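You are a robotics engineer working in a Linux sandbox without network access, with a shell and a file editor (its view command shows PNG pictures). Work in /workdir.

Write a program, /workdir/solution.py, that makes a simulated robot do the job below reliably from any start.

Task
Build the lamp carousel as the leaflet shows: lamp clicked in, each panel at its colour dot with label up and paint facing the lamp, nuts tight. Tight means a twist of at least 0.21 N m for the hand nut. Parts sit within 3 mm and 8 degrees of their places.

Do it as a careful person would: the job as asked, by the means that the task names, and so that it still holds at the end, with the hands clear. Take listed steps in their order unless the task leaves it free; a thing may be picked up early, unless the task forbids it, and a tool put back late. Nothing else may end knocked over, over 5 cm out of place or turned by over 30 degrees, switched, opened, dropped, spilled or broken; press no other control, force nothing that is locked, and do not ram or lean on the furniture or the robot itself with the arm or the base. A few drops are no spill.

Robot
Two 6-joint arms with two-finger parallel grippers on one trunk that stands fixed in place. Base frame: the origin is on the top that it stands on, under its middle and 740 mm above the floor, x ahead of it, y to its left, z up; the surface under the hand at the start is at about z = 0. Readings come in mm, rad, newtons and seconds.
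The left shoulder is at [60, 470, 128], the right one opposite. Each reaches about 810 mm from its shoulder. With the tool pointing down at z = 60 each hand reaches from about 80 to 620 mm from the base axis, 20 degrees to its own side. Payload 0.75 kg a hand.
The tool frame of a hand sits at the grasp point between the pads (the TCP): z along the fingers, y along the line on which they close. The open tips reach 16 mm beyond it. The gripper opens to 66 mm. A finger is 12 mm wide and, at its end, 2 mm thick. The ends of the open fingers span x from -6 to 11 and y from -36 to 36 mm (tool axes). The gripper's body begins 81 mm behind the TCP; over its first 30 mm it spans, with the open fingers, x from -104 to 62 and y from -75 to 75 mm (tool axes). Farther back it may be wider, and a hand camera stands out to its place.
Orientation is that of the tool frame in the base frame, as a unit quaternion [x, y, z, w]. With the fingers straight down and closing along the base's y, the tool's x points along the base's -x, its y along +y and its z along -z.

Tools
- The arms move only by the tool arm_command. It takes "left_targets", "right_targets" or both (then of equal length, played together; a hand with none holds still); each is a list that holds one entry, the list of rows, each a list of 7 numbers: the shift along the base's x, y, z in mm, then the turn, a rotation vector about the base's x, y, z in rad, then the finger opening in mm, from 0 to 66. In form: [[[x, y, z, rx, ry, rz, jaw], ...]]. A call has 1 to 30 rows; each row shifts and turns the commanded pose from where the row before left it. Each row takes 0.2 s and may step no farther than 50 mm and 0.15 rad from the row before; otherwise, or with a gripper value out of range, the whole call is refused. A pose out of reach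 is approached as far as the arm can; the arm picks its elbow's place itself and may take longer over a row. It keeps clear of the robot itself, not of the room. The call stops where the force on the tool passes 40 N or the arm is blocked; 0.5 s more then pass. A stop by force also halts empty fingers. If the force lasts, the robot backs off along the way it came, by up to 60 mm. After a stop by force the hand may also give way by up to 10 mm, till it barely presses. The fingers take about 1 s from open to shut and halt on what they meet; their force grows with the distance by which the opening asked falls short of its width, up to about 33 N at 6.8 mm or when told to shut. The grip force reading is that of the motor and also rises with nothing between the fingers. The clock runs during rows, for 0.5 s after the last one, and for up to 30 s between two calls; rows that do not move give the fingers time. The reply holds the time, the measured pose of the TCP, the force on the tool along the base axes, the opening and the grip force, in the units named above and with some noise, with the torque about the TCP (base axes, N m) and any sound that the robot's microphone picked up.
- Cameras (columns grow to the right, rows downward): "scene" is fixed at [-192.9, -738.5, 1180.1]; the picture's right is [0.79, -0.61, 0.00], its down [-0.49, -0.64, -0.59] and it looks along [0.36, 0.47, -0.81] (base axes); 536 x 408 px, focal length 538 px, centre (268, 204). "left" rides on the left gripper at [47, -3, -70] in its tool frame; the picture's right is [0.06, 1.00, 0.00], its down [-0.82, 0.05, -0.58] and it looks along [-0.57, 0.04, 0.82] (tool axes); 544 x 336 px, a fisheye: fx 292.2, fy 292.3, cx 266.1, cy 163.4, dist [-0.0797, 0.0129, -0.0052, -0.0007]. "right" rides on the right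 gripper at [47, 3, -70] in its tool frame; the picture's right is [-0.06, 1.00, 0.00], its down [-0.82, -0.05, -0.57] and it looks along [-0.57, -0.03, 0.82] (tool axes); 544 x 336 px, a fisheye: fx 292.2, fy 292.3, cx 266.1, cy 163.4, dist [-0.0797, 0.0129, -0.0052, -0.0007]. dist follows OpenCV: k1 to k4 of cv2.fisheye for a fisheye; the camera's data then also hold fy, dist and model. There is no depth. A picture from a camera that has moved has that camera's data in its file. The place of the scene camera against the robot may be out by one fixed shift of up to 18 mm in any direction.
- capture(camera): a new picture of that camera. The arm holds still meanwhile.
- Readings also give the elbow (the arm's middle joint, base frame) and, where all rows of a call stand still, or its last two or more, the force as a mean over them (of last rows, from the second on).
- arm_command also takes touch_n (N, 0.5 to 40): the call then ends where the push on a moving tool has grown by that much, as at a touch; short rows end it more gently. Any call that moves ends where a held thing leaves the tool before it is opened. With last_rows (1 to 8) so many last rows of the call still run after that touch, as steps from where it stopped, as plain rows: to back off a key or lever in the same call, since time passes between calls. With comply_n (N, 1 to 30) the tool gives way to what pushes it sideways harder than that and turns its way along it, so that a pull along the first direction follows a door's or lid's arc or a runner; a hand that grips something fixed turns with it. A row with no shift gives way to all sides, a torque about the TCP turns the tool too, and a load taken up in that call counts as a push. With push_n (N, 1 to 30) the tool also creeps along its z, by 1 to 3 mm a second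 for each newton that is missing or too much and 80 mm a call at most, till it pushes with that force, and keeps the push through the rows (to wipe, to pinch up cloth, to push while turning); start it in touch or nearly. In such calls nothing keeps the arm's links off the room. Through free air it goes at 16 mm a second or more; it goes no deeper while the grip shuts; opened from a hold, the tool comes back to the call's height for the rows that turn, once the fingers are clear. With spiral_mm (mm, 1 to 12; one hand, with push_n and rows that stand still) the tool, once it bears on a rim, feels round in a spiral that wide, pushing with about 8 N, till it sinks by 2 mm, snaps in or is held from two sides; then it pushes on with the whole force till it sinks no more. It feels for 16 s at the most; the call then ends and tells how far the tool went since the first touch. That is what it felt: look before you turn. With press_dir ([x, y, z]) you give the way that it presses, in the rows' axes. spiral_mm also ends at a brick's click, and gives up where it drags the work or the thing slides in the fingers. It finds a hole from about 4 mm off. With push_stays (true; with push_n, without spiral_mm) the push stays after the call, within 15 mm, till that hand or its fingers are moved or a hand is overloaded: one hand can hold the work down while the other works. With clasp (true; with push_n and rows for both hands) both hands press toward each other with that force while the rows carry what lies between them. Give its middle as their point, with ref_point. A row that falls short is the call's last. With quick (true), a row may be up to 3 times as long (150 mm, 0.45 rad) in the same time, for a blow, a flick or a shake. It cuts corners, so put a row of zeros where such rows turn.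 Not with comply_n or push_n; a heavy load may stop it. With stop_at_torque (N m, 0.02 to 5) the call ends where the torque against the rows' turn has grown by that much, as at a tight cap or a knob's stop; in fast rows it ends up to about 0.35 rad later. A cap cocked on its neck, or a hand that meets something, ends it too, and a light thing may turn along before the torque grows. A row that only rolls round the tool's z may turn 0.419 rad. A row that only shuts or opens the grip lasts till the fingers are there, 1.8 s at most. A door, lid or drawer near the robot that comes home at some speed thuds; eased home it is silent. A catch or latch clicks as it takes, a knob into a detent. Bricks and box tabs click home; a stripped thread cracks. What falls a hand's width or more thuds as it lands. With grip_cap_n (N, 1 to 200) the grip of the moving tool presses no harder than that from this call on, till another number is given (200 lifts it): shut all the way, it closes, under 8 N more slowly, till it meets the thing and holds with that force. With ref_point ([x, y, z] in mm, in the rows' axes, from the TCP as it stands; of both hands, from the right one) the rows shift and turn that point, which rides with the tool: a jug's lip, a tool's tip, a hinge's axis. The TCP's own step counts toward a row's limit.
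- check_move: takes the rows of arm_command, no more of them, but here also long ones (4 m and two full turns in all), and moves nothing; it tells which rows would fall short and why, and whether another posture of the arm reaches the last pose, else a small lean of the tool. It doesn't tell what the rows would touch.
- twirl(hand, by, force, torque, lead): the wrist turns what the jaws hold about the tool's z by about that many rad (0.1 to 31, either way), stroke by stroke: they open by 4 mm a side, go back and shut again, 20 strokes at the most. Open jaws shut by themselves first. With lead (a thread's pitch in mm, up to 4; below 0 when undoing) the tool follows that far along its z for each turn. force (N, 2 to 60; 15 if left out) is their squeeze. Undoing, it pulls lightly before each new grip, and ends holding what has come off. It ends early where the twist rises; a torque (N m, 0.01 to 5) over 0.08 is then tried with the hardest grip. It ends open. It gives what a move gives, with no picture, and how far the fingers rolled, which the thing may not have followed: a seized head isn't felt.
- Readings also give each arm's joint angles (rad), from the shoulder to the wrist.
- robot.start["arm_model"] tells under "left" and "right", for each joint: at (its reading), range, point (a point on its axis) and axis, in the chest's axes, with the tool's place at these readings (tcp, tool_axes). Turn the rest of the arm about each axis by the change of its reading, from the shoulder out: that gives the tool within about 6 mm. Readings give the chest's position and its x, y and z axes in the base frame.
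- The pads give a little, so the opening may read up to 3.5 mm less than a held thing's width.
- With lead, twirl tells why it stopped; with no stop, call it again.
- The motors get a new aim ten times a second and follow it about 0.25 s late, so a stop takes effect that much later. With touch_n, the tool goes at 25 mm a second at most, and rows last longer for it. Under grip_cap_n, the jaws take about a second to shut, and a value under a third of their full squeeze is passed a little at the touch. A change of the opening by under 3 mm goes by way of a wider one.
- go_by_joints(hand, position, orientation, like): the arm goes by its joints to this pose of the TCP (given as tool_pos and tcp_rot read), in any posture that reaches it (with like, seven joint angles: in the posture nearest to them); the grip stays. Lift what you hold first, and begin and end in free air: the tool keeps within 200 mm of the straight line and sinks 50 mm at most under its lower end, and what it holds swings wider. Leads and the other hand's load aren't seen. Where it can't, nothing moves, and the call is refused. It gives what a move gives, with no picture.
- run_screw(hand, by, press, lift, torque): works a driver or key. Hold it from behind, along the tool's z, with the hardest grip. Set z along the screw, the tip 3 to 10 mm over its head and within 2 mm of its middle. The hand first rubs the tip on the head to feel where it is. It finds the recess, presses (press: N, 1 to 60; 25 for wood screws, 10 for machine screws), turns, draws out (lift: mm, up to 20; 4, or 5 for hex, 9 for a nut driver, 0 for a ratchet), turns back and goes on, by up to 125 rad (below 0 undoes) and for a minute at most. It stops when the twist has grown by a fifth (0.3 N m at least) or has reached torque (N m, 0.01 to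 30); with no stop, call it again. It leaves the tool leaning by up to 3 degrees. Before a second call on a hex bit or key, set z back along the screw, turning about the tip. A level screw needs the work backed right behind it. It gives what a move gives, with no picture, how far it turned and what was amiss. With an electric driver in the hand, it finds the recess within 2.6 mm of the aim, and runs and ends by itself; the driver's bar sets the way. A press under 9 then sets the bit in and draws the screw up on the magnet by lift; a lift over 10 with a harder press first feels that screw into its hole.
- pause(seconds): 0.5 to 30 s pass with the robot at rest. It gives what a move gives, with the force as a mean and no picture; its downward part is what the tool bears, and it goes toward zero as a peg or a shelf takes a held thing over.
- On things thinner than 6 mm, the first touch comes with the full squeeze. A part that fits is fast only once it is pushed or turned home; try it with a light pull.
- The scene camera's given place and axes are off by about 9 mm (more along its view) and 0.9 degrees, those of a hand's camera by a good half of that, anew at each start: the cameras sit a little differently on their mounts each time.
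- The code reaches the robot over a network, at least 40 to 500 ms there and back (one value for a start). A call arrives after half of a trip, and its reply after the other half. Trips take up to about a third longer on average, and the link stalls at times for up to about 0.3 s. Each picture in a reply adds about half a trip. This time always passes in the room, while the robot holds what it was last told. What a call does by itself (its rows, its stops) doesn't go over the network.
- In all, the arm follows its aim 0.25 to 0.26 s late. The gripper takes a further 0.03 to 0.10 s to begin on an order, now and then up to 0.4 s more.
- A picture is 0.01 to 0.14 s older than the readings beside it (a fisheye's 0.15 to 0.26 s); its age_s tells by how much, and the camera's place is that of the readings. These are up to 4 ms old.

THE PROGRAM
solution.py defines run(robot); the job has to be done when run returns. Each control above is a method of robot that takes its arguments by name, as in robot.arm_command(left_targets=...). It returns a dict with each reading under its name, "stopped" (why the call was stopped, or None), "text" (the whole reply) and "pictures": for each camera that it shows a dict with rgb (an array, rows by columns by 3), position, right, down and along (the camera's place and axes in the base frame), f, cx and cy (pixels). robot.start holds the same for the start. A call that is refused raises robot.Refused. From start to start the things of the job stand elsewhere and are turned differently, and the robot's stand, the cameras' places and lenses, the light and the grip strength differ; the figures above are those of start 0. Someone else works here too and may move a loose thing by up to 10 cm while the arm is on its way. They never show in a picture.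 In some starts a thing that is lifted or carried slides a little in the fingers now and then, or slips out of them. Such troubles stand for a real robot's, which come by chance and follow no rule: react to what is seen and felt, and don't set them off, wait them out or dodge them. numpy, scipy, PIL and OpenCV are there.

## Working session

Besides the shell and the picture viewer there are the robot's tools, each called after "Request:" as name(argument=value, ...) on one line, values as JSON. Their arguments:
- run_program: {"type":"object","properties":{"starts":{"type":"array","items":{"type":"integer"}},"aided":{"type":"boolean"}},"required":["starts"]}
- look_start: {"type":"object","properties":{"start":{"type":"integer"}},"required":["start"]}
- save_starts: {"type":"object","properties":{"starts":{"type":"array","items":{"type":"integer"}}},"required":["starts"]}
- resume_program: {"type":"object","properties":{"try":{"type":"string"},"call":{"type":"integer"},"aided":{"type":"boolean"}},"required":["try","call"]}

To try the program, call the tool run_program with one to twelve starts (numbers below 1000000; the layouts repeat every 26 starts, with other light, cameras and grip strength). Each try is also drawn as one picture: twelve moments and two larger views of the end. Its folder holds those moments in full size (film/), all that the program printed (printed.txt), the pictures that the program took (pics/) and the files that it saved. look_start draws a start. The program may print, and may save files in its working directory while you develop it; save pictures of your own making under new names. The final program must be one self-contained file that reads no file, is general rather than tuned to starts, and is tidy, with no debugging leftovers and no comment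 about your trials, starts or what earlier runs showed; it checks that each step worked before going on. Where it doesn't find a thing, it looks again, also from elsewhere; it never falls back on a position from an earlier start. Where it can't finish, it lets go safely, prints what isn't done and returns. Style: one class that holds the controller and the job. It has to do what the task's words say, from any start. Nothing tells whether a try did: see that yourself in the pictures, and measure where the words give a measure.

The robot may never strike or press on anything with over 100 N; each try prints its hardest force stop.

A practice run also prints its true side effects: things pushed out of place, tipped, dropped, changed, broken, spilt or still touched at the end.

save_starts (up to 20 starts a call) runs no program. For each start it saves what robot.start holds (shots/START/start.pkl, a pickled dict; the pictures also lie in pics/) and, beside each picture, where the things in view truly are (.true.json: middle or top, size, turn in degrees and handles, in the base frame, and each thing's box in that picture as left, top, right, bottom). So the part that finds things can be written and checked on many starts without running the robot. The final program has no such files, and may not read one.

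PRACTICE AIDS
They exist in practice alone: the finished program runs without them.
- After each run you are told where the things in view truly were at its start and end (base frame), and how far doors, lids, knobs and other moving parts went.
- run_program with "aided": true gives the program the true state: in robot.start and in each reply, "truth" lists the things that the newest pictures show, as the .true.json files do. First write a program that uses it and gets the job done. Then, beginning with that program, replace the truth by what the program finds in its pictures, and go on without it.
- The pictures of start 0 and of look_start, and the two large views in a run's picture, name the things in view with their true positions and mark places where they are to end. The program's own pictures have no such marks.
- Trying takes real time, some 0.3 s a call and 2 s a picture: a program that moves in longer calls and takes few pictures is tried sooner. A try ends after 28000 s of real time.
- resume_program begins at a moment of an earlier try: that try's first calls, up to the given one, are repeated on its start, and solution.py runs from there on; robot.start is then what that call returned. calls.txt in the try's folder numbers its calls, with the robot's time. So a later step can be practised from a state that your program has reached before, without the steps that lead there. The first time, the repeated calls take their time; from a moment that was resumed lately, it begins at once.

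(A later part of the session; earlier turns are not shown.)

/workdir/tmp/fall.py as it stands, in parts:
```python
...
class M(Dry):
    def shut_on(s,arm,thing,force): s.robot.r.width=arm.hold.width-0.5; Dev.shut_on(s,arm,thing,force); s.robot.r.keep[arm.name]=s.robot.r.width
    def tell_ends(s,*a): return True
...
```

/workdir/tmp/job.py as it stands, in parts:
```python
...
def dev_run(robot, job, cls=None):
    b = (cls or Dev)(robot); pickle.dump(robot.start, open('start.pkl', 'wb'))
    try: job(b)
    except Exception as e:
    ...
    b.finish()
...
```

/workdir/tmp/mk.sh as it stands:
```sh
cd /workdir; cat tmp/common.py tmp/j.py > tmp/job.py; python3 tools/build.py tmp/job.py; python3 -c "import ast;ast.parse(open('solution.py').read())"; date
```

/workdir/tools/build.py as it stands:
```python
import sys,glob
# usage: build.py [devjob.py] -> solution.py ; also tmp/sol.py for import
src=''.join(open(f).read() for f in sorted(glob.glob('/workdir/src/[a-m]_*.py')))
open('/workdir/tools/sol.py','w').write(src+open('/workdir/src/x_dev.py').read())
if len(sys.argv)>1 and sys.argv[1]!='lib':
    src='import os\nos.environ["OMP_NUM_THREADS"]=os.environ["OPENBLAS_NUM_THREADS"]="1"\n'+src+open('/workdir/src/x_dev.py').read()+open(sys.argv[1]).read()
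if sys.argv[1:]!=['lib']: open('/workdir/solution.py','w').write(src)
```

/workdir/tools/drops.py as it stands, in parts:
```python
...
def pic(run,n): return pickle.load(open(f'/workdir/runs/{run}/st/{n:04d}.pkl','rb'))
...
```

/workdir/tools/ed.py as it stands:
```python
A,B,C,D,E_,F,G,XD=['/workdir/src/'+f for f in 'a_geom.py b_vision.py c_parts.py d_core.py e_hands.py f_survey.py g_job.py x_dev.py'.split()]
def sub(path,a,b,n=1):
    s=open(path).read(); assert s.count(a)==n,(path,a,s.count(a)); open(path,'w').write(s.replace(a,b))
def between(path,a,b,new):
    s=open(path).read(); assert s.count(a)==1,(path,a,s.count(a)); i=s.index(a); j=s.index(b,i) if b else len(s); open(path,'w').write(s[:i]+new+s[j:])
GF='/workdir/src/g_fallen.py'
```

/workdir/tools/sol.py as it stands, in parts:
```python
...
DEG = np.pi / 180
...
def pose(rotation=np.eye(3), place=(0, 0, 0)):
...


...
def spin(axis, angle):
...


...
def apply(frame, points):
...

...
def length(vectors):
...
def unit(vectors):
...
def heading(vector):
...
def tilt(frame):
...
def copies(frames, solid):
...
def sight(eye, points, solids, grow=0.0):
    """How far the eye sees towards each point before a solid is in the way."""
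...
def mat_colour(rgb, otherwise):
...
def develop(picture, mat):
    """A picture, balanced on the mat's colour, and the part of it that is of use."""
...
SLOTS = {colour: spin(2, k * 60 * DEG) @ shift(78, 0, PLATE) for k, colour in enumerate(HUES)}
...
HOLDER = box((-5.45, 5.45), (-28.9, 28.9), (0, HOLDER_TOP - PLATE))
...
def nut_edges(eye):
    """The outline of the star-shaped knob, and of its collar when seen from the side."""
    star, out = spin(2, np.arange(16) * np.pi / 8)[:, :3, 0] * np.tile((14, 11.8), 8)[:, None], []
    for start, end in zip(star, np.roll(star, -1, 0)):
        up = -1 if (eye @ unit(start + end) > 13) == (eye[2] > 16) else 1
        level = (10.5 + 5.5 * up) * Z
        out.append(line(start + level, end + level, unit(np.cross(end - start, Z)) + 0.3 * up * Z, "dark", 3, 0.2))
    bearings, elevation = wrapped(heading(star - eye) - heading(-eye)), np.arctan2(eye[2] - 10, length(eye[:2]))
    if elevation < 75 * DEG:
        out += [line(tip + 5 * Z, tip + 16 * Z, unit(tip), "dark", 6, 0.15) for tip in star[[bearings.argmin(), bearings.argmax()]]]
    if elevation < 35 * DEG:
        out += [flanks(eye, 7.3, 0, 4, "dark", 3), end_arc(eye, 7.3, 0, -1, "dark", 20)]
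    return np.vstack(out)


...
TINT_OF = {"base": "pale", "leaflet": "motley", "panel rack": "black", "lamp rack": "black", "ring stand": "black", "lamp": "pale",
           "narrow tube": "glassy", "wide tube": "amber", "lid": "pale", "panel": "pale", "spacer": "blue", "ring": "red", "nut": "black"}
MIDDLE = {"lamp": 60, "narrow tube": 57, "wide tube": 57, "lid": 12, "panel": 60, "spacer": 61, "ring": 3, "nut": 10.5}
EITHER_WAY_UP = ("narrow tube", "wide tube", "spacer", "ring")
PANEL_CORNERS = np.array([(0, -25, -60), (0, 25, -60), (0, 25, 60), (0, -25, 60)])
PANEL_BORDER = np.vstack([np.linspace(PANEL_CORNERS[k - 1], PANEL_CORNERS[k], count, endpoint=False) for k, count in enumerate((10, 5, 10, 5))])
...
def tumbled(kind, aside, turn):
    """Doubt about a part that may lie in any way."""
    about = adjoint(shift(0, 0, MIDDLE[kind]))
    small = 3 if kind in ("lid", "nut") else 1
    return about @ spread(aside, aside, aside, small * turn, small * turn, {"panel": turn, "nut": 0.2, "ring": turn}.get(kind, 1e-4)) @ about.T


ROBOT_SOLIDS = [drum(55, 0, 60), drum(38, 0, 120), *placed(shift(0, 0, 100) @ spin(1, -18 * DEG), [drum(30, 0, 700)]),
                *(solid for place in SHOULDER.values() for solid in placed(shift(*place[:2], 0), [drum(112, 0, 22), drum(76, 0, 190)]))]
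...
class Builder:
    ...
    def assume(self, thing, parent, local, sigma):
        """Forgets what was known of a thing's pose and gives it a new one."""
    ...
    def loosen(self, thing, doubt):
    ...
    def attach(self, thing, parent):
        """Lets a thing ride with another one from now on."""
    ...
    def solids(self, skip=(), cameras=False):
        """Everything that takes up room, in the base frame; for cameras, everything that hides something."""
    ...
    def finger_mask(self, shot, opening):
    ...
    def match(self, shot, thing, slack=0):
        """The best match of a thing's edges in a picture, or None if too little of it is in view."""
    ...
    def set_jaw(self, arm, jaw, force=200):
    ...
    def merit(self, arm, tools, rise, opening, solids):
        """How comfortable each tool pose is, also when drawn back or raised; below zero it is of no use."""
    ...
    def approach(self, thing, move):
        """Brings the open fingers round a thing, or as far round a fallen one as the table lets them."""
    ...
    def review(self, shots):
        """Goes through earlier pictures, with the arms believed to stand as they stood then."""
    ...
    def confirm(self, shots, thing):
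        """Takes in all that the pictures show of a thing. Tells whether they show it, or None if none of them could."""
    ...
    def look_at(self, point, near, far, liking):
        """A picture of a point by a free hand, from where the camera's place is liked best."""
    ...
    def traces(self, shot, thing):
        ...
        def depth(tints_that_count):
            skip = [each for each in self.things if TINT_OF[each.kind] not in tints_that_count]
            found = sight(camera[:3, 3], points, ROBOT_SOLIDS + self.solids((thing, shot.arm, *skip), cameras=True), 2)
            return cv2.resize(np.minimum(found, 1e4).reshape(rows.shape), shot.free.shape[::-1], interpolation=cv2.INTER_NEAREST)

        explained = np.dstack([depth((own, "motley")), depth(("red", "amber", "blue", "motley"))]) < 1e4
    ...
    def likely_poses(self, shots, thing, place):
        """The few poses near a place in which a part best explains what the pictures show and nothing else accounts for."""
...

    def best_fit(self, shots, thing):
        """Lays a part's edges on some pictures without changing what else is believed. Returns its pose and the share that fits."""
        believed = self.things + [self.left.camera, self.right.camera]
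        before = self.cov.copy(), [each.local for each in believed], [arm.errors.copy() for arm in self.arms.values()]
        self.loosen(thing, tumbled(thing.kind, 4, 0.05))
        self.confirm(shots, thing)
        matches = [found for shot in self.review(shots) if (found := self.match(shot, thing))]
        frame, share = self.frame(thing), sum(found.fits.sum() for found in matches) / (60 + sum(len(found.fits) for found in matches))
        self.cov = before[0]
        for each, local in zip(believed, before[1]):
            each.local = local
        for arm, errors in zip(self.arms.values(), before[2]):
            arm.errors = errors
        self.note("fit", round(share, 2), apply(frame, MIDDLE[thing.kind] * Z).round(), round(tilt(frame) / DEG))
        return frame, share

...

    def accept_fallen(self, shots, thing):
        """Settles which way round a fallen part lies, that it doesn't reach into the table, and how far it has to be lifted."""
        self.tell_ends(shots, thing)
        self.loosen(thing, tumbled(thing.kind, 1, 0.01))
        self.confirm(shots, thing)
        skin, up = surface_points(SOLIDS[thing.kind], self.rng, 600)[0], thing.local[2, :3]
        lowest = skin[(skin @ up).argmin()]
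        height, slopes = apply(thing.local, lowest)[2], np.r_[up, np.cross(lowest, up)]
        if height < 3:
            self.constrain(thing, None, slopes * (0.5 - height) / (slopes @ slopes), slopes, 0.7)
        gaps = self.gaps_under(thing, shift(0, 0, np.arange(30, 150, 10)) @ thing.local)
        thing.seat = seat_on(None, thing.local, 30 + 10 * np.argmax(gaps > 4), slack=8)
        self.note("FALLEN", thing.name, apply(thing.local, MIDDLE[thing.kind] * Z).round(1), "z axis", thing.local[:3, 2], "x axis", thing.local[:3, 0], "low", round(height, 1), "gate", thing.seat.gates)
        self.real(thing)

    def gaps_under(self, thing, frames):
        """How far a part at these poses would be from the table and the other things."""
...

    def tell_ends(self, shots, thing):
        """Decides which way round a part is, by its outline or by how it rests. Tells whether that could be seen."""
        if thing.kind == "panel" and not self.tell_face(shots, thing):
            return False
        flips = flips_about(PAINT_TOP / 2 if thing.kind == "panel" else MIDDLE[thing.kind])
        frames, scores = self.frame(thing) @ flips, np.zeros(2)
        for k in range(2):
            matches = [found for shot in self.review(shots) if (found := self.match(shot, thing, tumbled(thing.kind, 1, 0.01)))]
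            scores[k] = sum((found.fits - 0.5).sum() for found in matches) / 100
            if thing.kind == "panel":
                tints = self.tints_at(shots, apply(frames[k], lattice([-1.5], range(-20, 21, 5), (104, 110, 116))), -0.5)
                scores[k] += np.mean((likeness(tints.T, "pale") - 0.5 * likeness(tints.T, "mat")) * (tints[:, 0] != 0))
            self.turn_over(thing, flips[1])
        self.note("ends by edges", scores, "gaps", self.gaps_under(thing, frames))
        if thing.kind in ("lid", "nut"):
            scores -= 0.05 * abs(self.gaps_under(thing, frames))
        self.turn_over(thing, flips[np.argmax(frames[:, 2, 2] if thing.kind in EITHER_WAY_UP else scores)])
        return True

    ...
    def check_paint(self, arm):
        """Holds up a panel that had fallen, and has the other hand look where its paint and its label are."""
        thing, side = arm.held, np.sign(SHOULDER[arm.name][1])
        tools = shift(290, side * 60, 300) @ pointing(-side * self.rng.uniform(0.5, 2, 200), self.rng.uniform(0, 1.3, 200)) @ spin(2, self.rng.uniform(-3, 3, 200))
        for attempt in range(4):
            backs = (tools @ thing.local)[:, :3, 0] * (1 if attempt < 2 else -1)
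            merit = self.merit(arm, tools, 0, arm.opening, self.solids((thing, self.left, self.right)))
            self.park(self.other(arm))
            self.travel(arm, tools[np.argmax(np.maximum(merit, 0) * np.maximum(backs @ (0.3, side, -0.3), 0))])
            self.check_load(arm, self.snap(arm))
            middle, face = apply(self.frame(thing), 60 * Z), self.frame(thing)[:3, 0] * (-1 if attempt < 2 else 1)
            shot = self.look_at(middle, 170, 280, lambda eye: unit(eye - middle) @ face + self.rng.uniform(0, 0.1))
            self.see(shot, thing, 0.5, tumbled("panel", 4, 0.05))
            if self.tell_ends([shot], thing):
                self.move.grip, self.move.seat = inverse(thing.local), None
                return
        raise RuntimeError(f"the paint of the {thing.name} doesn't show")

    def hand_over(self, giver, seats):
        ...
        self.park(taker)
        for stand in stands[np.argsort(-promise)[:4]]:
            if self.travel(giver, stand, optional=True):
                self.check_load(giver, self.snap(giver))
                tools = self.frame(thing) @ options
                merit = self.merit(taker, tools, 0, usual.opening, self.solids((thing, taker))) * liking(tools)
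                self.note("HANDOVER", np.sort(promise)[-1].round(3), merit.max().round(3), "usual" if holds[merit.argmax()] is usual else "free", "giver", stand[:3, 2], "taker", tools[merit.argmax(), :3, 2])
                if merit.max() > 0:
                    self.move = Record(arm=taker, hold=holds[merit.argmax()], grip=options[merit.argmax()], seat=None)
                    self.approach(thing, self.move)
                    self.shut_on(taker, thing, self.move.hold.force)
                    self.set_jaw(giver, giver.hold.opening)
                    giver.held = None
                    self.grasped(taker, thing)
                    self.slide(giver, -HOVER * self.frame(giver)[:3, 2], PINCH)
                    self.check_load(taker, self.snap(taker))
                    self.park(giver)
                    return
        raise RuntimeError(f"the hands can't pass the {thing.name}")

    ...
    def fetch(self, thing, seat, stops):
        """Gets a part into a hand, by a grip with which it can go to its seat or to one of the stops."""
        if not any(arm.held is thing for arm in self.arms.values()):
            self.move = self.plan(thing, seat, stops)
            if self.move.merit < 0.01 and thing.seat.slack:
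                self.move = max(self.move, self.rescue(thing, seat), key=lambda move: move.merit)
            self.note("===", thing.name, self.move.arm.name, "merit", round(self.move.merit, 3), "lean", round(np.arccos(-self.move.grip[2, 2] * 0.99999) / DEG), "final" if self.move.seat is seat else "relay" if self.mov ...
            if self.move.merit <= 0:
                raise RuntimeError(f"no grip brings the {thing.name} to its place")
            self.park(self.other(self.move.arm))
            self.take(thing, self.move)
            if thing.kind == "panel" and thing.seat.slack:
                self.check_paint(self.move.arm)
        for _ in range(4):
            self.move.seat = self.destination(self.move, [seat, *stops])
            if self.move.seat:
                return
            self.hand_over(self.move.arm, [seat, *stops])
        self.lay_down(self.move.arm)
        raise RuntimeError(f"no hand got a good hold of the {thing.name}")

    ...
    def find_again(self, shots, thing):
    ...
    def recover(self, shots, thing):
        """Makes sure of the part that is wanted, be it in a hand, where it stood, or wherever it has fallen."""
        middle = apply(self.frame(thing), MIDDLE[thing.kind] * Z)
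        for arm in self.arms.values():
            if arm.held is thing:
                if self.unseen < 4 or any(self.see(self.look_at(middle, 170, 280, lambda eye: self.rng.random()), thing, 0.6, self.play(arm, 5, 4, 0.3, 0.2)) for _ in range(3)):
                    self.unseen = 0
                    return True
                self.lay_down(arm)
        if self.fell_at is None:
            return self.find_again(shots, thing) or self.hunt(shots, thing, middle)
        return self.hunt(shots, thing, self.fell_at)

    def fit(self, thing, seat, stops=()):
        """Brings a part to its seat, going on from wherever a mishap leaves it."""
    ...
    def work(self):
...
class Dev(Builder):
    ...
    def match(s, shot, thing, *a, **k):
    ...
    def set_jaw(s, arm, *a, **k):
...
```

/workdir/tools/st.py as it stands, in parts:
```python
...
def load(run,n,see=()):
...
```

View /workdir/tmp/m.png

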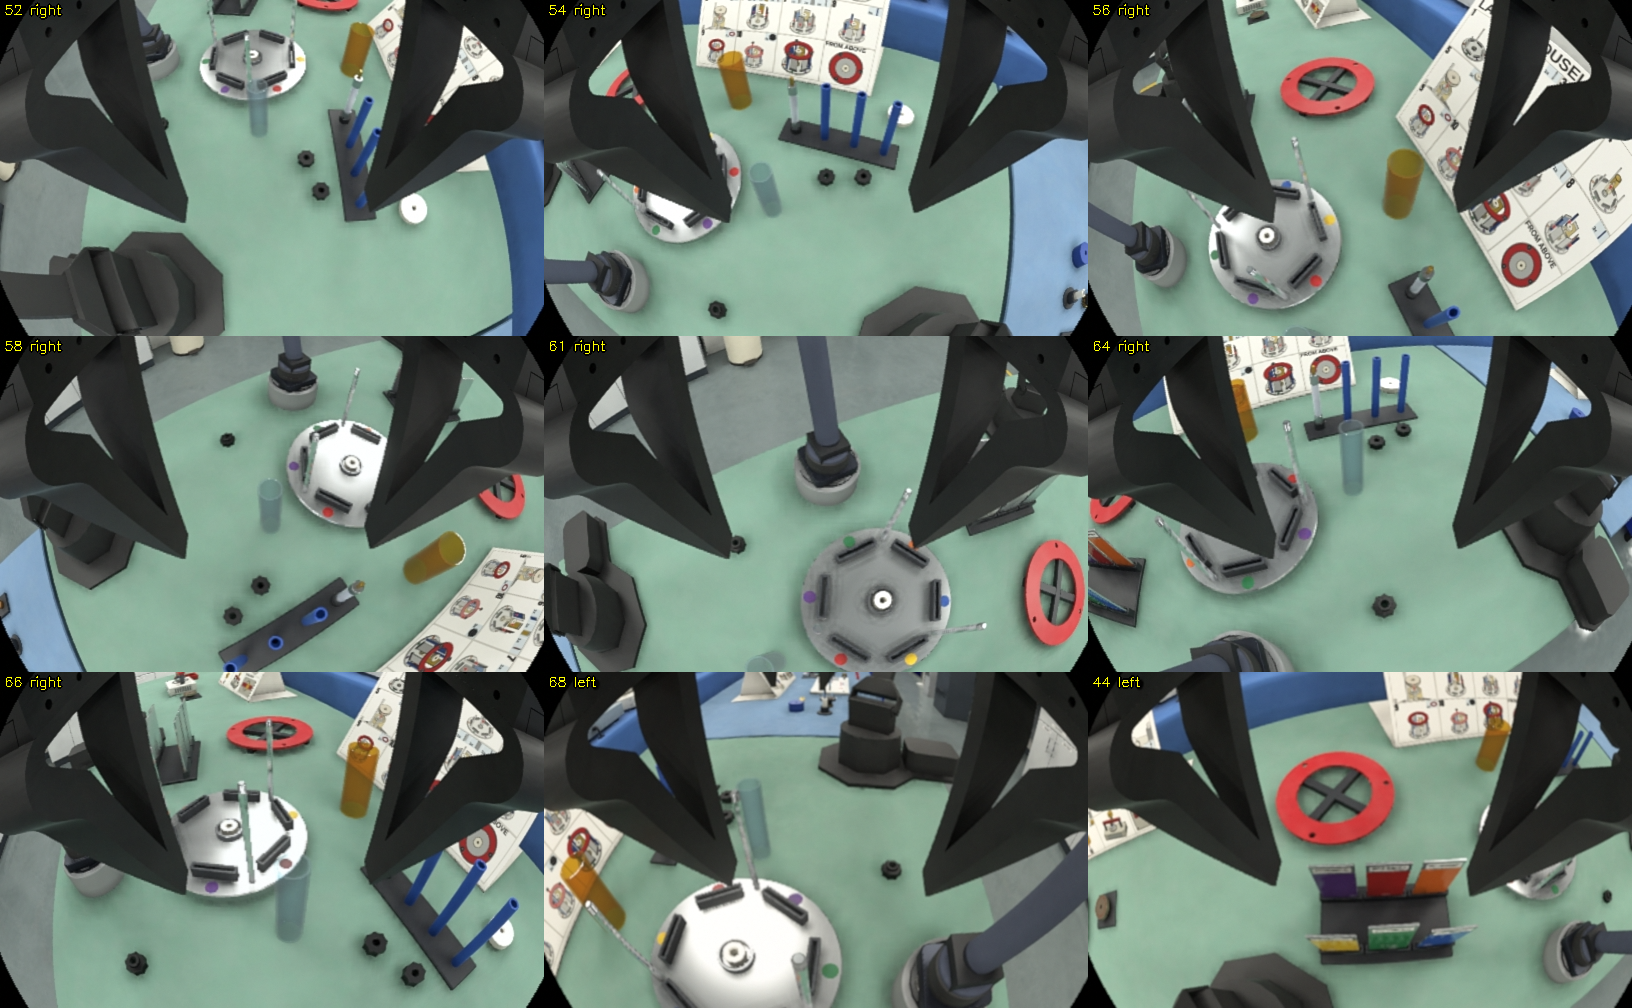

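```bash
cd /workdir; cat > tmp/e.py <<'E'
from ed import *
sub(GF,'''            skip = [each for each in self.things if TINT_OF[each.kind] not in tints_that_count]
            found = sight(camera[:3, 3], points, ROBOT_SOLIDS + self.solids((thing, shot.arm, *skip), cameras=True), 2)
''','''            skip = [each for each in self.things if TINT_OF[each.kind] not in tints_that_count]
            holders = copies(self.base.local @ list(SLOTS.values()), HOLDER) * ("black" in tints_that_count)
            found = sight(camera[:3, 3], points, ROBOT_SOLIDS + holders + self.solids((thing, shot.arm, *skip), cameras=True), 2)
''')
between(GF,'    def best_fit(self','    def accept_fallen(',
'''    def best_fit(self, shots, thing, start):
        """Lays a part's edges on some pictures without changing what is believed. Returns the share that fits, and the pose."""
        believed = self.things + [self.left.camera, self.right.camera]
        before = self.cov.copy(), thing.parent, [each.local for each in believed], [arm.errors.copy() for arm in self.arms.values()]
        self.assume(thing, None, start, np.zeros(6))
        self.loosen(thing, tumbled(thing.kind, 4, 0.05))
        self.confirm(shots, thing)
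        matches = [found for shot in self.review(shots) if (found := self.match(shot, thing))]
        frame, share = thing.local, sum(found.fits.sum() for found in matches) / (20 + sum(len(found.fits) + 5 for found in matches))
        self.cov, thing.parent = before[:2]
        for each, local in zip(believed, before[2]):
            each.local = local
        for arm, errors in zip(self.arms.values(), before[3]):
            arm.errors = errors
        self.note("fit", round(share, 2), apply(frame, MIDDLE[thing.kind] * Z).round(), round(tilt(frame) / DEG), "gap", self.gaps_under(thing, frame).round(1))
        return share, frame

    def ranked_fits(self, shots, thing, starts):
        """The poses that a part's edges lead to from these, the best first. It can't be where a like part is."""
        middle, fits = MIDDLE[thing.kind] * Z, [self.best_fit(shots, thing, start) for start in starts]
        others = [apply(self.frame(each), middle) for each in self.things if each.kind == thing.kind and each is not thing]
        return [frame for share, frame in sorted(fits, key=lambda fit: -fit[0])
                if share > 0.45 and all(length(apply(frame, middle) - other) > 12 for other in others)]

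    def hunt(self, shots, thing, place):
        """Looks round a place for a part that may lie in any way. Tells whether it was found."""
        shots[:0] = self.views_of(thing, place * (1, 1, 0) + 30 * Z, 4, 280, 380)
        parent, local, middle = thing.parent, thing.local, MIDDLE[thing.kind] * Z
        for frame in self.ranked_fits(shots, thing, [self.frame(thing), *self.likely_poses(shots, thing, place)]):
            self.assume(thing, None, frame, np.zeros(6))
            self.loosen(thing, tumbled(thing.kind, 3, 0.04))
            if not self.confirm(shots, thing):
                continue
            close = self.views_of(thing, apply(thing.local, middle), 3, 150, 230)
            if thing.kind in SQUAT:
                starts = [thing.local, *pose(place=apply(thing.local, middle)) @ ATTITUDES @ pose(place=-middle)]
                self.assume(thing, None, [*self.ranked_fits(close, thing, starts), thing.local][0], np.zeros(6))
            self.loosen(thing, tumbled(thing.kind, 2, 0.03))
            if not self.confirm(close, thing):
                continue
            ends = np.outer((0, 2), middle)
            if parent and (length(apply(thing.local, ends) - apply(self.frame(parent) @ local, ends)) < (3, 7)).all():
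                self.attach(thing, parent)
            else:
                self.accept_fallen(close, thing)
            return True
        self.assume(thing, parent, local, (1, 1, 1, 0.01, 0.01, 0.01))
        return False

''')
sub(GF,'if thing.kind in ("lid", "nut"):','if thing.kind in SQUAT:')
sub(C,'small = 3 if kind in ("lid", "nut") else 1','small = 3 if kind in SQUAT else 1')
sub(C,'''EITHER_WAY_UP = ("narrow tube", "wide tube", "spacer", "ring")
''','''EITHER_WAY_UP, SQUAT = ("narrow tube", "wide tube", "spacer", "ring"), ("lid", "nut")
ATTITUDES = np.array([spin(2, yaw * DEG) @ spin(1, lean * DEG) for lean in range(0, 181, 45)
                      for yaw in (range(0, 360, 45) if lean % 180 else (0, 15, 30))])
''')
E
PYTHONPATH=tools python3 tmp/e.py; python3 tools/build.py lib
cat > tmp/nf.py <<'E'
import sys; sys.path.insert(0,'/workdir/tools')
from drops import *
def shots_of(b,run,which):
    shots=[]
    for n in which:
        st,name,pc=pic(run,n); arm=b.arms[name]
        s=develop(pc,mat_colour(pc['rgb'],arm.mat)); s.arm=arm; s.joints=[a.joints for a in st['arms'].values()]; s.free&=~b.finger_mask(s,st['arms'][name].opening); s.marks=[]; s.n=n; shots.append(s)
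    return shots
class H(Dev):
    def views_of(s,thing,point,count,near,far): return list(s.far if count==4 else s.near)
    def real(s,t): pass
    def note(s,*a):
        if a[0] in('ends by edges','FALLEN') or a[0]=='fit' and a[1]>LOW: print('   ',*a)
LOW=float(sys.argv[2])
CASES={106:(131,164,171,(309,-281,88)),1062:(171,198,206,(309,-281,88)),114:(126,159,166,(73,-216,55)),1142:(166,192,199,(73,-216,55)),107:(36,68,75,(105,-131,36)),111:(36,68,68,(178,-133,151)),1072:(214,246,246,(99,-115,226)),110:(257,289,296,(22,-142,27))}
for key,(a,m,e,at) in CASES.items():
    if not re.search(sys.argv[1],str(key)): continue
    run='024_start'+str(key)[:3]; ns=sorted(int(f[-8:-4]) for f in glob.glob(f'/workdir/runs/{run}/st/*.pkl'))
    far=[n for n in ns if a<n<=m]; near=[n for n in ns if m<n<=e]
    b0,_=load(run,far[0]); k=[i for i,t in enumerate(b0.things) if t.kind=='nut']
    b,_=load(run,(near or far)[-1]); b.__class__=H
    bm,_=load(run,far[-1])
    prev=[n for n in ns if n<=(a if key<1000 else {1062:131,1142:126,1072:214}[key])][-1]; bp,_=load(run,prev)
    i=[i for i,t in enumerate(bp.things) if t.parent is not None and t.parent.kind=='hand'][0]; t=b.things[i]
    S=shots_of(b,run,far); b.far=S[-4:]; b.near=shots_of(b,run,near) or S[-4:]
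    b.assume(t,t.seat.parent,bp.things[i].seat.local,(1,1,1,.01,.01,.01)); t0=time.process_time()
    print(key,len(far),len(near)); ok=b.hunt(S[:-4],t,np.array(at,float)); print('  ->',ok,round(time.process_time()-t0),'s',flush=True)
E
(python3 tmp/nf.py '106|111' 0.55 > tmp/o1.txt 2>&1 &  python3 tmp/nf.py '114|107|110' 0.6 > tmp/o2.txt 2>&1; wait); cat tmp/o1.txt tmp/o2.txt | cut -c1-170
```

```text
106 12 3
    fit 0.7 [ 313. -279.   13.] 11 gap -2.7
    fit 0.75 [ 313. -279.   13.] 42 gap -1.4
    fit 0.75 [ 313. -279.   13.] 41 gap -1.2
    fit 0.65 [ 313. -279.   13.] 138 gap -0.1
    fit 0.64 [ 313. -279.   13.] 139 gap -1.2
    ends by edges [0.73 0.58] gaps [-1.36 -0.86]
    FALLEN nut [ 313.5 -278.9   12.5] z axis [0.64 0.14 0.75] x axis [ 0.76 -0.17 -0.62] low 1.2 gate (np.int64(30),)
  -> True 42 s
1062 12 3
    fit 0.61 [ 312. -279.   13.] 137 gap -2.2
    fit 0.76 [ 313. -279.   14.] 42 gap -1.7
    fit 0.75 [ 313. -279.   14.] 41 gap -1.1
    fit 0.63 [ 313. -279.   14.] 138 gap -0.8
    fit 0.64 [ 313. -279.   14.] 138 gap -0.2
    ends by edges [0.74 0.55] gaps [-1.35 -0.85]
    FALLEN nut [ 313.1 -278.7   12.7] z axis [0.64 0.16 0.75] x axis [ 0.77 -0.19 -0.61] low 2.1 gate (np.int64(30),)
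  -> True 38 s
111 12 0
    fit 0.87 [  43. -171.    6.] 7 gap -5.6
    fit 0.83 [  44. -171.    7.] 2 gap -4.5
    fit 0.83 [  44. -171.    7.] 1 gap -4.3
    fit 0.83 [  44. -171.    6.] 3 gap -4.6
    fit 0.83 [  44. -171.    7.] 2 gap -4.5
    fit 0.72 [  44. -171.    6.] 40 gap -6.3
    fit 0.7 [  44. -171.    7.] 28 gap -5.8
    fit 0.69 [  44. -171.    6.] 43 gap -6.8
    fit 0.65 [  44. -172.    6.] 34 gap -5.9
    fit 0.72 [  44. -171.    6.] 31 gap -6.3
    fit 0.68 [  44. -171.    6.] 34 gap -6.3
    fit 0.65 [  44. -171.    5.] 40 gap -7.1
    fit 0.65 [  44. -171.    6.] 40 gap -6.6
    fit 0.68 [  43. -172.    7.] 46 gap -6.0
    fit 0.59 [  44. -171.    7.] 65 gap -6.0
    fit 0.58 [  44. -171.    6.] 105 gap -7.3
    fit 0.56 [  44. -171.    6.] 111 gap -7.5
    fit 0.59 [  44. -171.    6.] 104 gap -7.8
    fit 0.61 [  44. -171.    7.] 122 gap -6.9
    fit 0.62 [  44. -171.    7.] 68 gap -7.0
    fit 0.69 [  44. -172.    7.] 155 gap -3.9
    fit 0.65 [  44. -171.    6.] 139 gap -7.1
    fit 0.59 [  44. -171.    6.] 141 gap -6.3
    fit 0.58 [  44. -171.    6.] 118 gap -8.6
    fit 0.56 [  45. -171.    6.] 118 gap -7.2
    fit 0.57 [  44. -171.    7.] 119 gap -7.1
    fit 0.58 [  44. -171.    6.] 126 gap -8.1
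    fit 0.57 [  43. -171.    7.] 142 gap -4.7
    fit 0.72 [  44. -172.    6.] 165 gap -2.6
    fit 0.75 [  44. -171.    6.] 167 gap -2.0
    fit 0.71 [  44. -171.    7.] 178 gap 0.1
    ends by edges [1.05 0.87] gaps [-4.4   0.39]
    FALLEN nut [  43.8 -171.3    6.3] z axis [ 0.01 -0.03 -1.  ] x axis [ 0.9   0.44 -0.01] low 0.9 gate (np.int64(30),)
  -> True 47 s
114 12 3
    fit 0.66 [  73. -216.    9.] 142 gap -3.1
    fit 0.74 [  74. -216.   10.] 0 gap -0.9
    fit 0.73 [  74. -216.   10.] 0 gap -1.0
    fit 0.72 [  74. -216.   10.] 2 gap -0.9
    fit 0.73 [  73. -216.   10.] 7 gap -1.6
    fit 0.72 [  74. -216.   10.] 8 gap -1.0
    fit 0.66 [  74. -216.   10.] 16 gap -1.6
    fit 0.65 [  74. -216.   10.] 17 gap -1.1
    fit 0.72 [  74. -216.   10.] 5 gap -1.5
    fit 0.71 [  74. -216.   10.] 10 gap -1.3
    ends by edges [0.66 0.43] gaps [-0.87  4.08]
    FALLEN nut [  73.8 -215.8   10.8] z axis [0.02 0.01 1.  ] x axis [ 1.    0.04 -0.02] low -0.4 gate (np.int64(30),)
  -> True 42 s
1142 12 3
    fit 0.65 [  74. -216.   10.] 141 gap -2.3
    fit 0.76 [  74. -216.   11.] 1 gap -0.2
    fit 0.76 [  74. -216.   11.] 1 gap -0.2
    fit 0.76 [  74. -216.   11.] 1 gap -0.2
    fit 0.63 [  74. -216.   11.] 20 gap -1.6
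    fit 0.75 [  74. -216.   10.] 5 gap -1.0
    fit 0.63 [  74. -216.   10.] 20 gap -1.5
    fit 0.76 [  74. -215.   10.] 6 gap -1.1
    fit 0.75 [  74. -215.   10.] 8 gap -1.2
    fit 0.64 [  74. -216.   11.] 179 gap 4.7
    fit 0.64 [  74. -216.   11.] 179 gap 4.7
    fit 0.64 [  74. -216.   11.] 180 gap 4.9
    ends by edges [0.7  0.56] gaps [-0.4   4.03]
    FALLEN nut [  74.  -215.7   10.9] z axis [ 0.02 -0.02  1.  ] x axis [ 0.05 -1.   -0.02] low 0.2 gate (np.int64(30),)
  -> True 38 s
107 12 3
    fit 0.87 [ 105. -130.   11.] 1 gap -0.3
    fit 0.71 [ 105. -130.   11.] 140 gap -1.6
    fit 0.81 [ 105. -131.   12.] 1 gap 0.7
    fit 0.81 [ 105. -131.   12.] 2 gap 0.6
    fit 0.81 [ 105. -131.   12.] 1 gap 0.7
    fit 0.81 [ 105. -131.   12.] 1 gap 0.8
    fit 0.72 [ 105. -131.   11.] 16 gap -1.1
    fit 0.71 [ 105. -131.   12.] 16 gap -0.5
    fit 0.62 [ 105. -131.   11.] 26 gap -0.5
    fit 0.68 [ 105. -131.   12.] 179 gap 5.4
    fit 0.68 [ 105. -131.   12.] 179 gap 5.6
    fit 0.68 [ 105. -131.   12.] 179 gap 5.4
    ends by edges [0.81 0.66] gaps [0.79 5.57]
    FALLEN nut [ 104.9 -130.6   11.4] z axis [-0.02  0.02  1.  ] x axis [ 0.93 -0.36  0.03] low 1.3 gate (np.int64(30),)
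  -> True 44 s
1072 12 0
  -> False 29 s
110 12 3
    fit 0.87 [  22. -141.   10.] 2 gap -0.5
    fit 0.7 [  22. -140.   10.] 141 gap -1.5
    fit 0.81 [  22. -140.   11.] 2 gap -0.3
    fit 0.81 [  22. -140.   11.] 1 gap -0.1
    fit 0.81 [  22. -141.   11.] 2 gap -0.1
    fit 0.81 [  22. -140.   11.] 2 gap -0.1
    fit 0.81 [  22. -140.   10.] 3 gap -1.1
    fit 0.81 [  21. -140.   10.] 4 gap -1.4
    fit 0.66 [  22. -141.   10.] 21 gap -2.7
    fit 0.8 [  22. -141.   10.] 12 gap -1.5
    fit 0.8 [  22. -140.   10.] 7 gap -1.2
    fit 0.79 [  22. -140.   10.] 7 gap -1.3
    fit 0.81 [  22. -140.   10.] 3 gap -1.3
    fit 0.68 [  22. -140.   11.] 180 gap 4.9
    fit 0.68 [  22. -141.   11.] 178 gap 4.6
    fit 0.68 [  22. -140.   11.] 178 gap 4.8
    ends by edges [0.81 0.65] gaps [-0.05  4.63]
    FALLEN nut [  21.8 -140.4   11.1] z axis [-0.02  0.01  1.  ] x axis [0.84 0.54 0.01] low 0.3 gate (np.int64(30),)
  -> True 41 s
```

```bash
cd /workdir; cat > tmp/e.py <<'E'
from ed import *
sub(C,'''heading(-eye)), np.arctan2(eye[2] - 10, length(eye[:2]))''','''heading(-eye)), np.arctan2(abs(eye[2] - 10), length(eye[:2]))''')
sub(GF,'''            scores -= 0.05 * abs(self.gaps_under(thing, frames))
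''','''            scores -= 0.06 * abs(self.gaps_under(thing, frames))
''')
sub(GF,'''    def tell_ends(self, shots, thing):
        """Decides which way round a part is, by its outline or by how it rests. Tells whether that could be seen."""''','''    def tell_ends(self, shots, thing, margin=0.0):
        """Turns a part end for end if its outline, or how it rests, fits better so by the margin. Tells whether that could be seen."""''')
sub(GF,'frames, scores = self.frame(thing) @ flips, np.zeros(2)','frames, scores = self.frame(thing) @ flips, np.array([margin, 0])')
sub(GF,'scores[k] = sum((found.fits - 0.5)','scores[k] += sum((found.fits - 0.5)')
sub(GF,'shot = self.look_at(middle, 170, 280, lambda eye: unit(eye - middle) @ face','shot = self.look_at(middle, 220, 330, lambda eye: unit(eye - middle) @ face')
sub(GF,'if self.tell_ends([shot], thing):','if self.tell_ends([shot], thing, 0.5):')
sub(GF,'''                    self.move = Record(arm=taker, hold=holds[merit.argmax()], grip=options[merit.argmax()], seat=None)
                    self.approach(thing, self.move)
                    self.shut_on(taker, thing, self.move.hold.force)
                    self.set_jaw(giver, giver.hold.opening)
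                    giver.held = None
''','''                    move = Record(arm=taker, hold=holds[merit.argmax()], grip=options[merit.argmax()], seat=None)
                    self.approach(thing, move)
                    self.shut_on(taker, thing, move.hold.force)
                    self.set_jaw(giver, giver.hold.opening)
                    giver.held, self.move = None, move
''')
sub(G,'''            if thing.kind == "panel" and thing.seat.slack:
                self.check_paint(self.move.arm)
''','''        if thing.kind == "panel" and thing.seat.slack:
            self.check_paint(self.move.arm)
''')
sub(G,'''        if self.fell_at is None:
            return self.find_again(shots, thing) or self.hunt(shots, thing, middle)
        return self.hunt(shots, thing, self.fell_at)
''','''        if self.fell_at is None:
            return not thing.seat.slack and self.find_again(shots, thing) or self.hunt(shots, thing, middle)
        return self.hunt(shots, thing, self.fell_at)
''')
E
PYTHONPATH=tools python3 tmp/e.py; python3 tools/build.py lib; df -h /workdir | tail -1; du -sh runs; (python3 tmp/nf.py '1062|111' 0.9 > tmp/o1.txt 2>&1 &  python3 tmp/fall.py 'lid' e > tmp/o2.txt 2>&1; wait); cat tmp/o1.txt tmp/o2.txt | cut -c1-170; cat tools/dry.py
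```

```text
/dev/vda        252G   22G   60G  27% /
20G	runs
1062 12 3
    ends by edges [0.74 0.58] gaps [-1.16 -0.36]
    FALLEN nut [ 312.9 -278.7   13.3] z axis [0.64 0.16 0.75] x axis [ 0.57  0.55 -0.61] low 1.2 gate (np.int64(30),)
  -> True 43 s
111 12 0
    ends by edges [1.05 1.05] gaps [ 0.35 -4.46]
    FALLEN nut [  43.8 -171.3    6.3] z axis [-0.01 -0.02 -1.  ] x axis [-0.9  -0.44  0.02] low 1.0 gate (np.int64(30),)
  -> True 50 s
78:205 lid 27s True d13 z17 t0/0 xz-0.0 gate30 ends by edges [0.68 0.2 ] gaps [ 4.47 11.34]
79:197 lid 27s True d2 z12 t171/168 xz-0.1 gate130 ends by edges [0.68 0.82] gaps [-4.08  0.15]
81:193 lid 29s True d8 z15 t1/0 xz-0.0 gate30 ends by edges [0.67 0.25] gaps [2.73 9.79]
85:247 lid 28s True d10 z17 t0/0 xz0.0 gate30 ends by edges [0.67 0.21] gaps [ 4.33 11.31]
89:246 lid 27s True d6 z14 t2/0 xz-0.0 gate30 ends by edges [0.69 0.22] gaps [2.2  9.03]
95:219 lid 26s True d4 z10 t178/180 xz0.0 gate30 ends by edges [0.68 0.87] gaps [-2.29  4.28]
103:217 lid 24s True d11 z17 t0/0 xz-0.0 gate30 ends by edges [0.66 0.19] gaps [ 4.83 11.72]
# dry.py layouts... : the whole job against an ideal kinematic stand-in, to catch code errors and planning dead ends
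import sys; sys.path.insert(0,'/workdir/tools')
from layouts import *
class Mock:
    Refused=KeyError
    def __init__(s,st):
        s.start=st; s.cmd={k:Builder.tool_reading(st,k) for k in SHOULDER}; s.q={k:solve_joints(k,s.cmd[k])[0] for k in SHOULDER}; s.w={k:66. for k in SHOULDER}; s.frozen=False; s.width=0; s.t=0; s.twist=0.06
    def reply(s):
        r={'stopped':None,'text':'','time_s':s.t,'heard':'snap'}
        for k in SHOULDER:
            T=chain(k,s.q[k])[-1]; r.update({k+'_tool_pos':T[:3,3].tolist(),k+'_tcp_rot':Rotation.from_matrix(T[:3,:3]).as_quat().tolist(),k+'_width':s.w[k],k+'_gripper_force':0,k+'_contact_force':[0,0,0],k+'_torque':[0,0,s.twist]})
        return r
    def arm_command(s,**kw):
        for k in SHOULDER:
            rows=kw.get(k+'_targets',[[]])[0]; assert len(rows)<=30
            for row in rows:
                assert length(np.array(row[:3]))<=50 and length(np.array(row[3:6]))<=0.15,row
                s.cmd[k]=pose(Rotation.from_rotvec(row[3:6]).as_matrix()@s.cmd[k][:3,:3],s.cmd[k][:3,3]+row[:3]); a,m=solve_joints(k,s.cmd[k]); s.t+=0.2
                if m<0.8 or (a<JOINT_LOW-0.02).any() or (a>JOINT_HIGH+0.02).any(): s.bad.append((k,a.round(2).tolist(),round(m,1)))
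                sag,fr=trailing(k,a)
                if not s.frozen: s.q[k]=np.clip(s.q[k],a-sag-fr,a-sag+fr)
                s.w[k]=row[6] if row[6]>0 else s.width
        s.t+=0.7; return s.reply()
    def go_by_joints(s,hand,position,orientation): return s.reply()
    def capture(s,camera): s.t+=0.4; return {}
class Dry(Dev):
    def snap(s,arm): s.robot.capture(camera=arm.name); return Record(arm=arm)
    def see(s,shot,thing,*a,**k):
        s.correct(thing,shot.arm.camera,np.zeros(6),np.diag(np.repeat([0.6,0.006],3)**-2.)); return True
    def shut_on(s,arm,thing,force): s.robot.r.width=HOLDS[thing.kind].width-0.5; Dev.shut_on(s,arm,thing,force)
    def slide(s,arm,way,*a,**k):
        s.robot.r.frozen=sys._getframe(1).f_code.co_name=='bites'; Dev.slide(s,arm,way,*a,**k); s.robot.r.frozen=False
    def turn_nut(s,arm,nut,angle): s.robot.r.twist=0.06+np.clip(0.6*(nut.turned+angle-38),0,0.28); return Dev.turn_nut(s,arm,nut,angle)
    def survey(s): pass
    def real(s,t): pass
    def note(s,*a):
        if a[0]=='===': s.story.append(f'{a[1][:3]}:{a[2][0].upper()}{a[6]}({a[4]:.2f})'.replace('(0.','(.'))
        if a[0]=='MISHAP': s.story.append(f'!!{a[1]}'); raise LookupError(traceback.format_exc() if s.loud else 'mishap')
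        if a[0]=='travel' and a[-1]: s.story.append('~')
        if s.loud: Dev.note(s,*a)
    def watch(s,*a):
        r=Dev.watch(s,*a)
        if not r: s.story.append('(no watch)')
        return r
def setup(k,loud=False):
    st,tr=layout(k); m=Mock(st); m.bad=[]; b=Dry(m); b.story=[]; b.loud=loud; b.from_truth(tr)
    for arm in b.arms.values():
        s=develop(st['pictures'][arm.name],MAT); s.arm=arm; arm.window=Record(lens=s.lens,free=s.free&~b.finger_mask(s,66))
    b.stand=b.add('ring stand',shift(0,0,-14)@b.ring.local@spin(2,45*DEG),np.zeros(6))
    pts=np.vstack([balls(placed(b.frame(t),SOLIDS[t.kind])) for t in b.things])
    for x in range(380,600,10):
        fr=shift(x,b.base.local[1,3]-75,0)
        if min((distance_to(so,pts[:,:3])-pts[:,3]).min() for so in placed(fr,SOLIDS['leaflet']))>25 and x>b.base.local[0,3]+143: break
    b.add('leaflet',fr,np.zeros(6))
    while len(b.named('nut'))<3:
        p=b.rng.uniform((50,-350,0),(300,-150,0))
        if clearance((p+13*Z)[None,None],0,b.solids(),60)[0]>12.9 and min(distance_to(so,(p+13*Z)[None])[0] for so in b.solids())>45: b.add('nut',pose(place=p),(2,2,.02,1e-4,1e-4,.1)).seat=seat_on(None,pose(place=p),0)
    return b,m
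if __name__=='__main__':
  for k in map(int,[a for a in sys.argv[1:] if a.isdigit()]):
    t0=time.process_time(); b,m=setup(k,'v' in sys.argv); Dev.quiet=not b.loud
    for arm in b.arms.values(): b.park(arm)
    b.work(); print(k,f'cpu{time.process_time()-t0:.0f} calls {b.robot.n} t{m.t:.0f}',' '.join(b.story),'BAD',len(m.bad),m.bad[:2],flush=True)
```

```bash
cd /workdir; sed -i 's/scores -= 0.06 \* abs/scores -= 0.04 * abs/' src/g_fallen.py; cp tmp/j.py tmp/j_dropper.py; cat > tmp/j.py <<'E'

def run(robot):
    dev_run(robot, lambda b: b.work())
E
sed -i 's/s.robot.r.width=HOLDS\[thing.kind\].width-0.5/s.robot.r.width=arm.hold.width-0.5/' tools/dry.py; python3 tools/build.py lib; (python3 tools/dry.py 13 > tmp/o1.txt 2>&1 & python3 tools/dry.py 20 > tmp/o2.txt 2>&1; wait); cat tmp/o1.txt tmp/o2.txt | cut -c1-900; rm -rf runs/01[0-9]_start*/st runs/00*_start*/st runs/01[0-9]_start*/pics; df -h /workdir | tail -1; bash tmp/mk.sh
```

```text
The carousel is built.
13 cpu117 calls 810 t1453 lam:R16(.92) nar:R24(.83) wid:R24(.83) lid:R16(.29) blu:L0(.99) yel:L0(.66) red:L10(.44) red:R0(.91) ora:L0(.92) gre:L20(.50) pur:L10(.73) spa:R32(.20) spa:L16(.33) spa:R32(.32) spa:R16(.52) rin:L0(.86) nut:R0(.51) nut:L0(.51) nut:R0(.18) nut:L0(.51) BAD 0 []
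The carousel is built.
20 cpu127 calls 821 t1485 lam:R8(.98) nar:R16(.92) wid:R16(.92) lid:R8(.36) blu:L0(.99) yel:L24(.78) red:L8(.46) red:R0(.76) ora:L0(.91) gre:L8(.68) pur:L24(.57) spa:R16(.15) spa:L24(.26) spa:R16(.50) spa:R16(.54) rin:L0(.85) nut:R0(.04) nut:L8(.07) nut:R4(.27) nut:R0(.43) BAD 0 []
/dev/vda        252G   20G   62G  24% /
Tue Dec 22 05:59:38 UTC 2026
```

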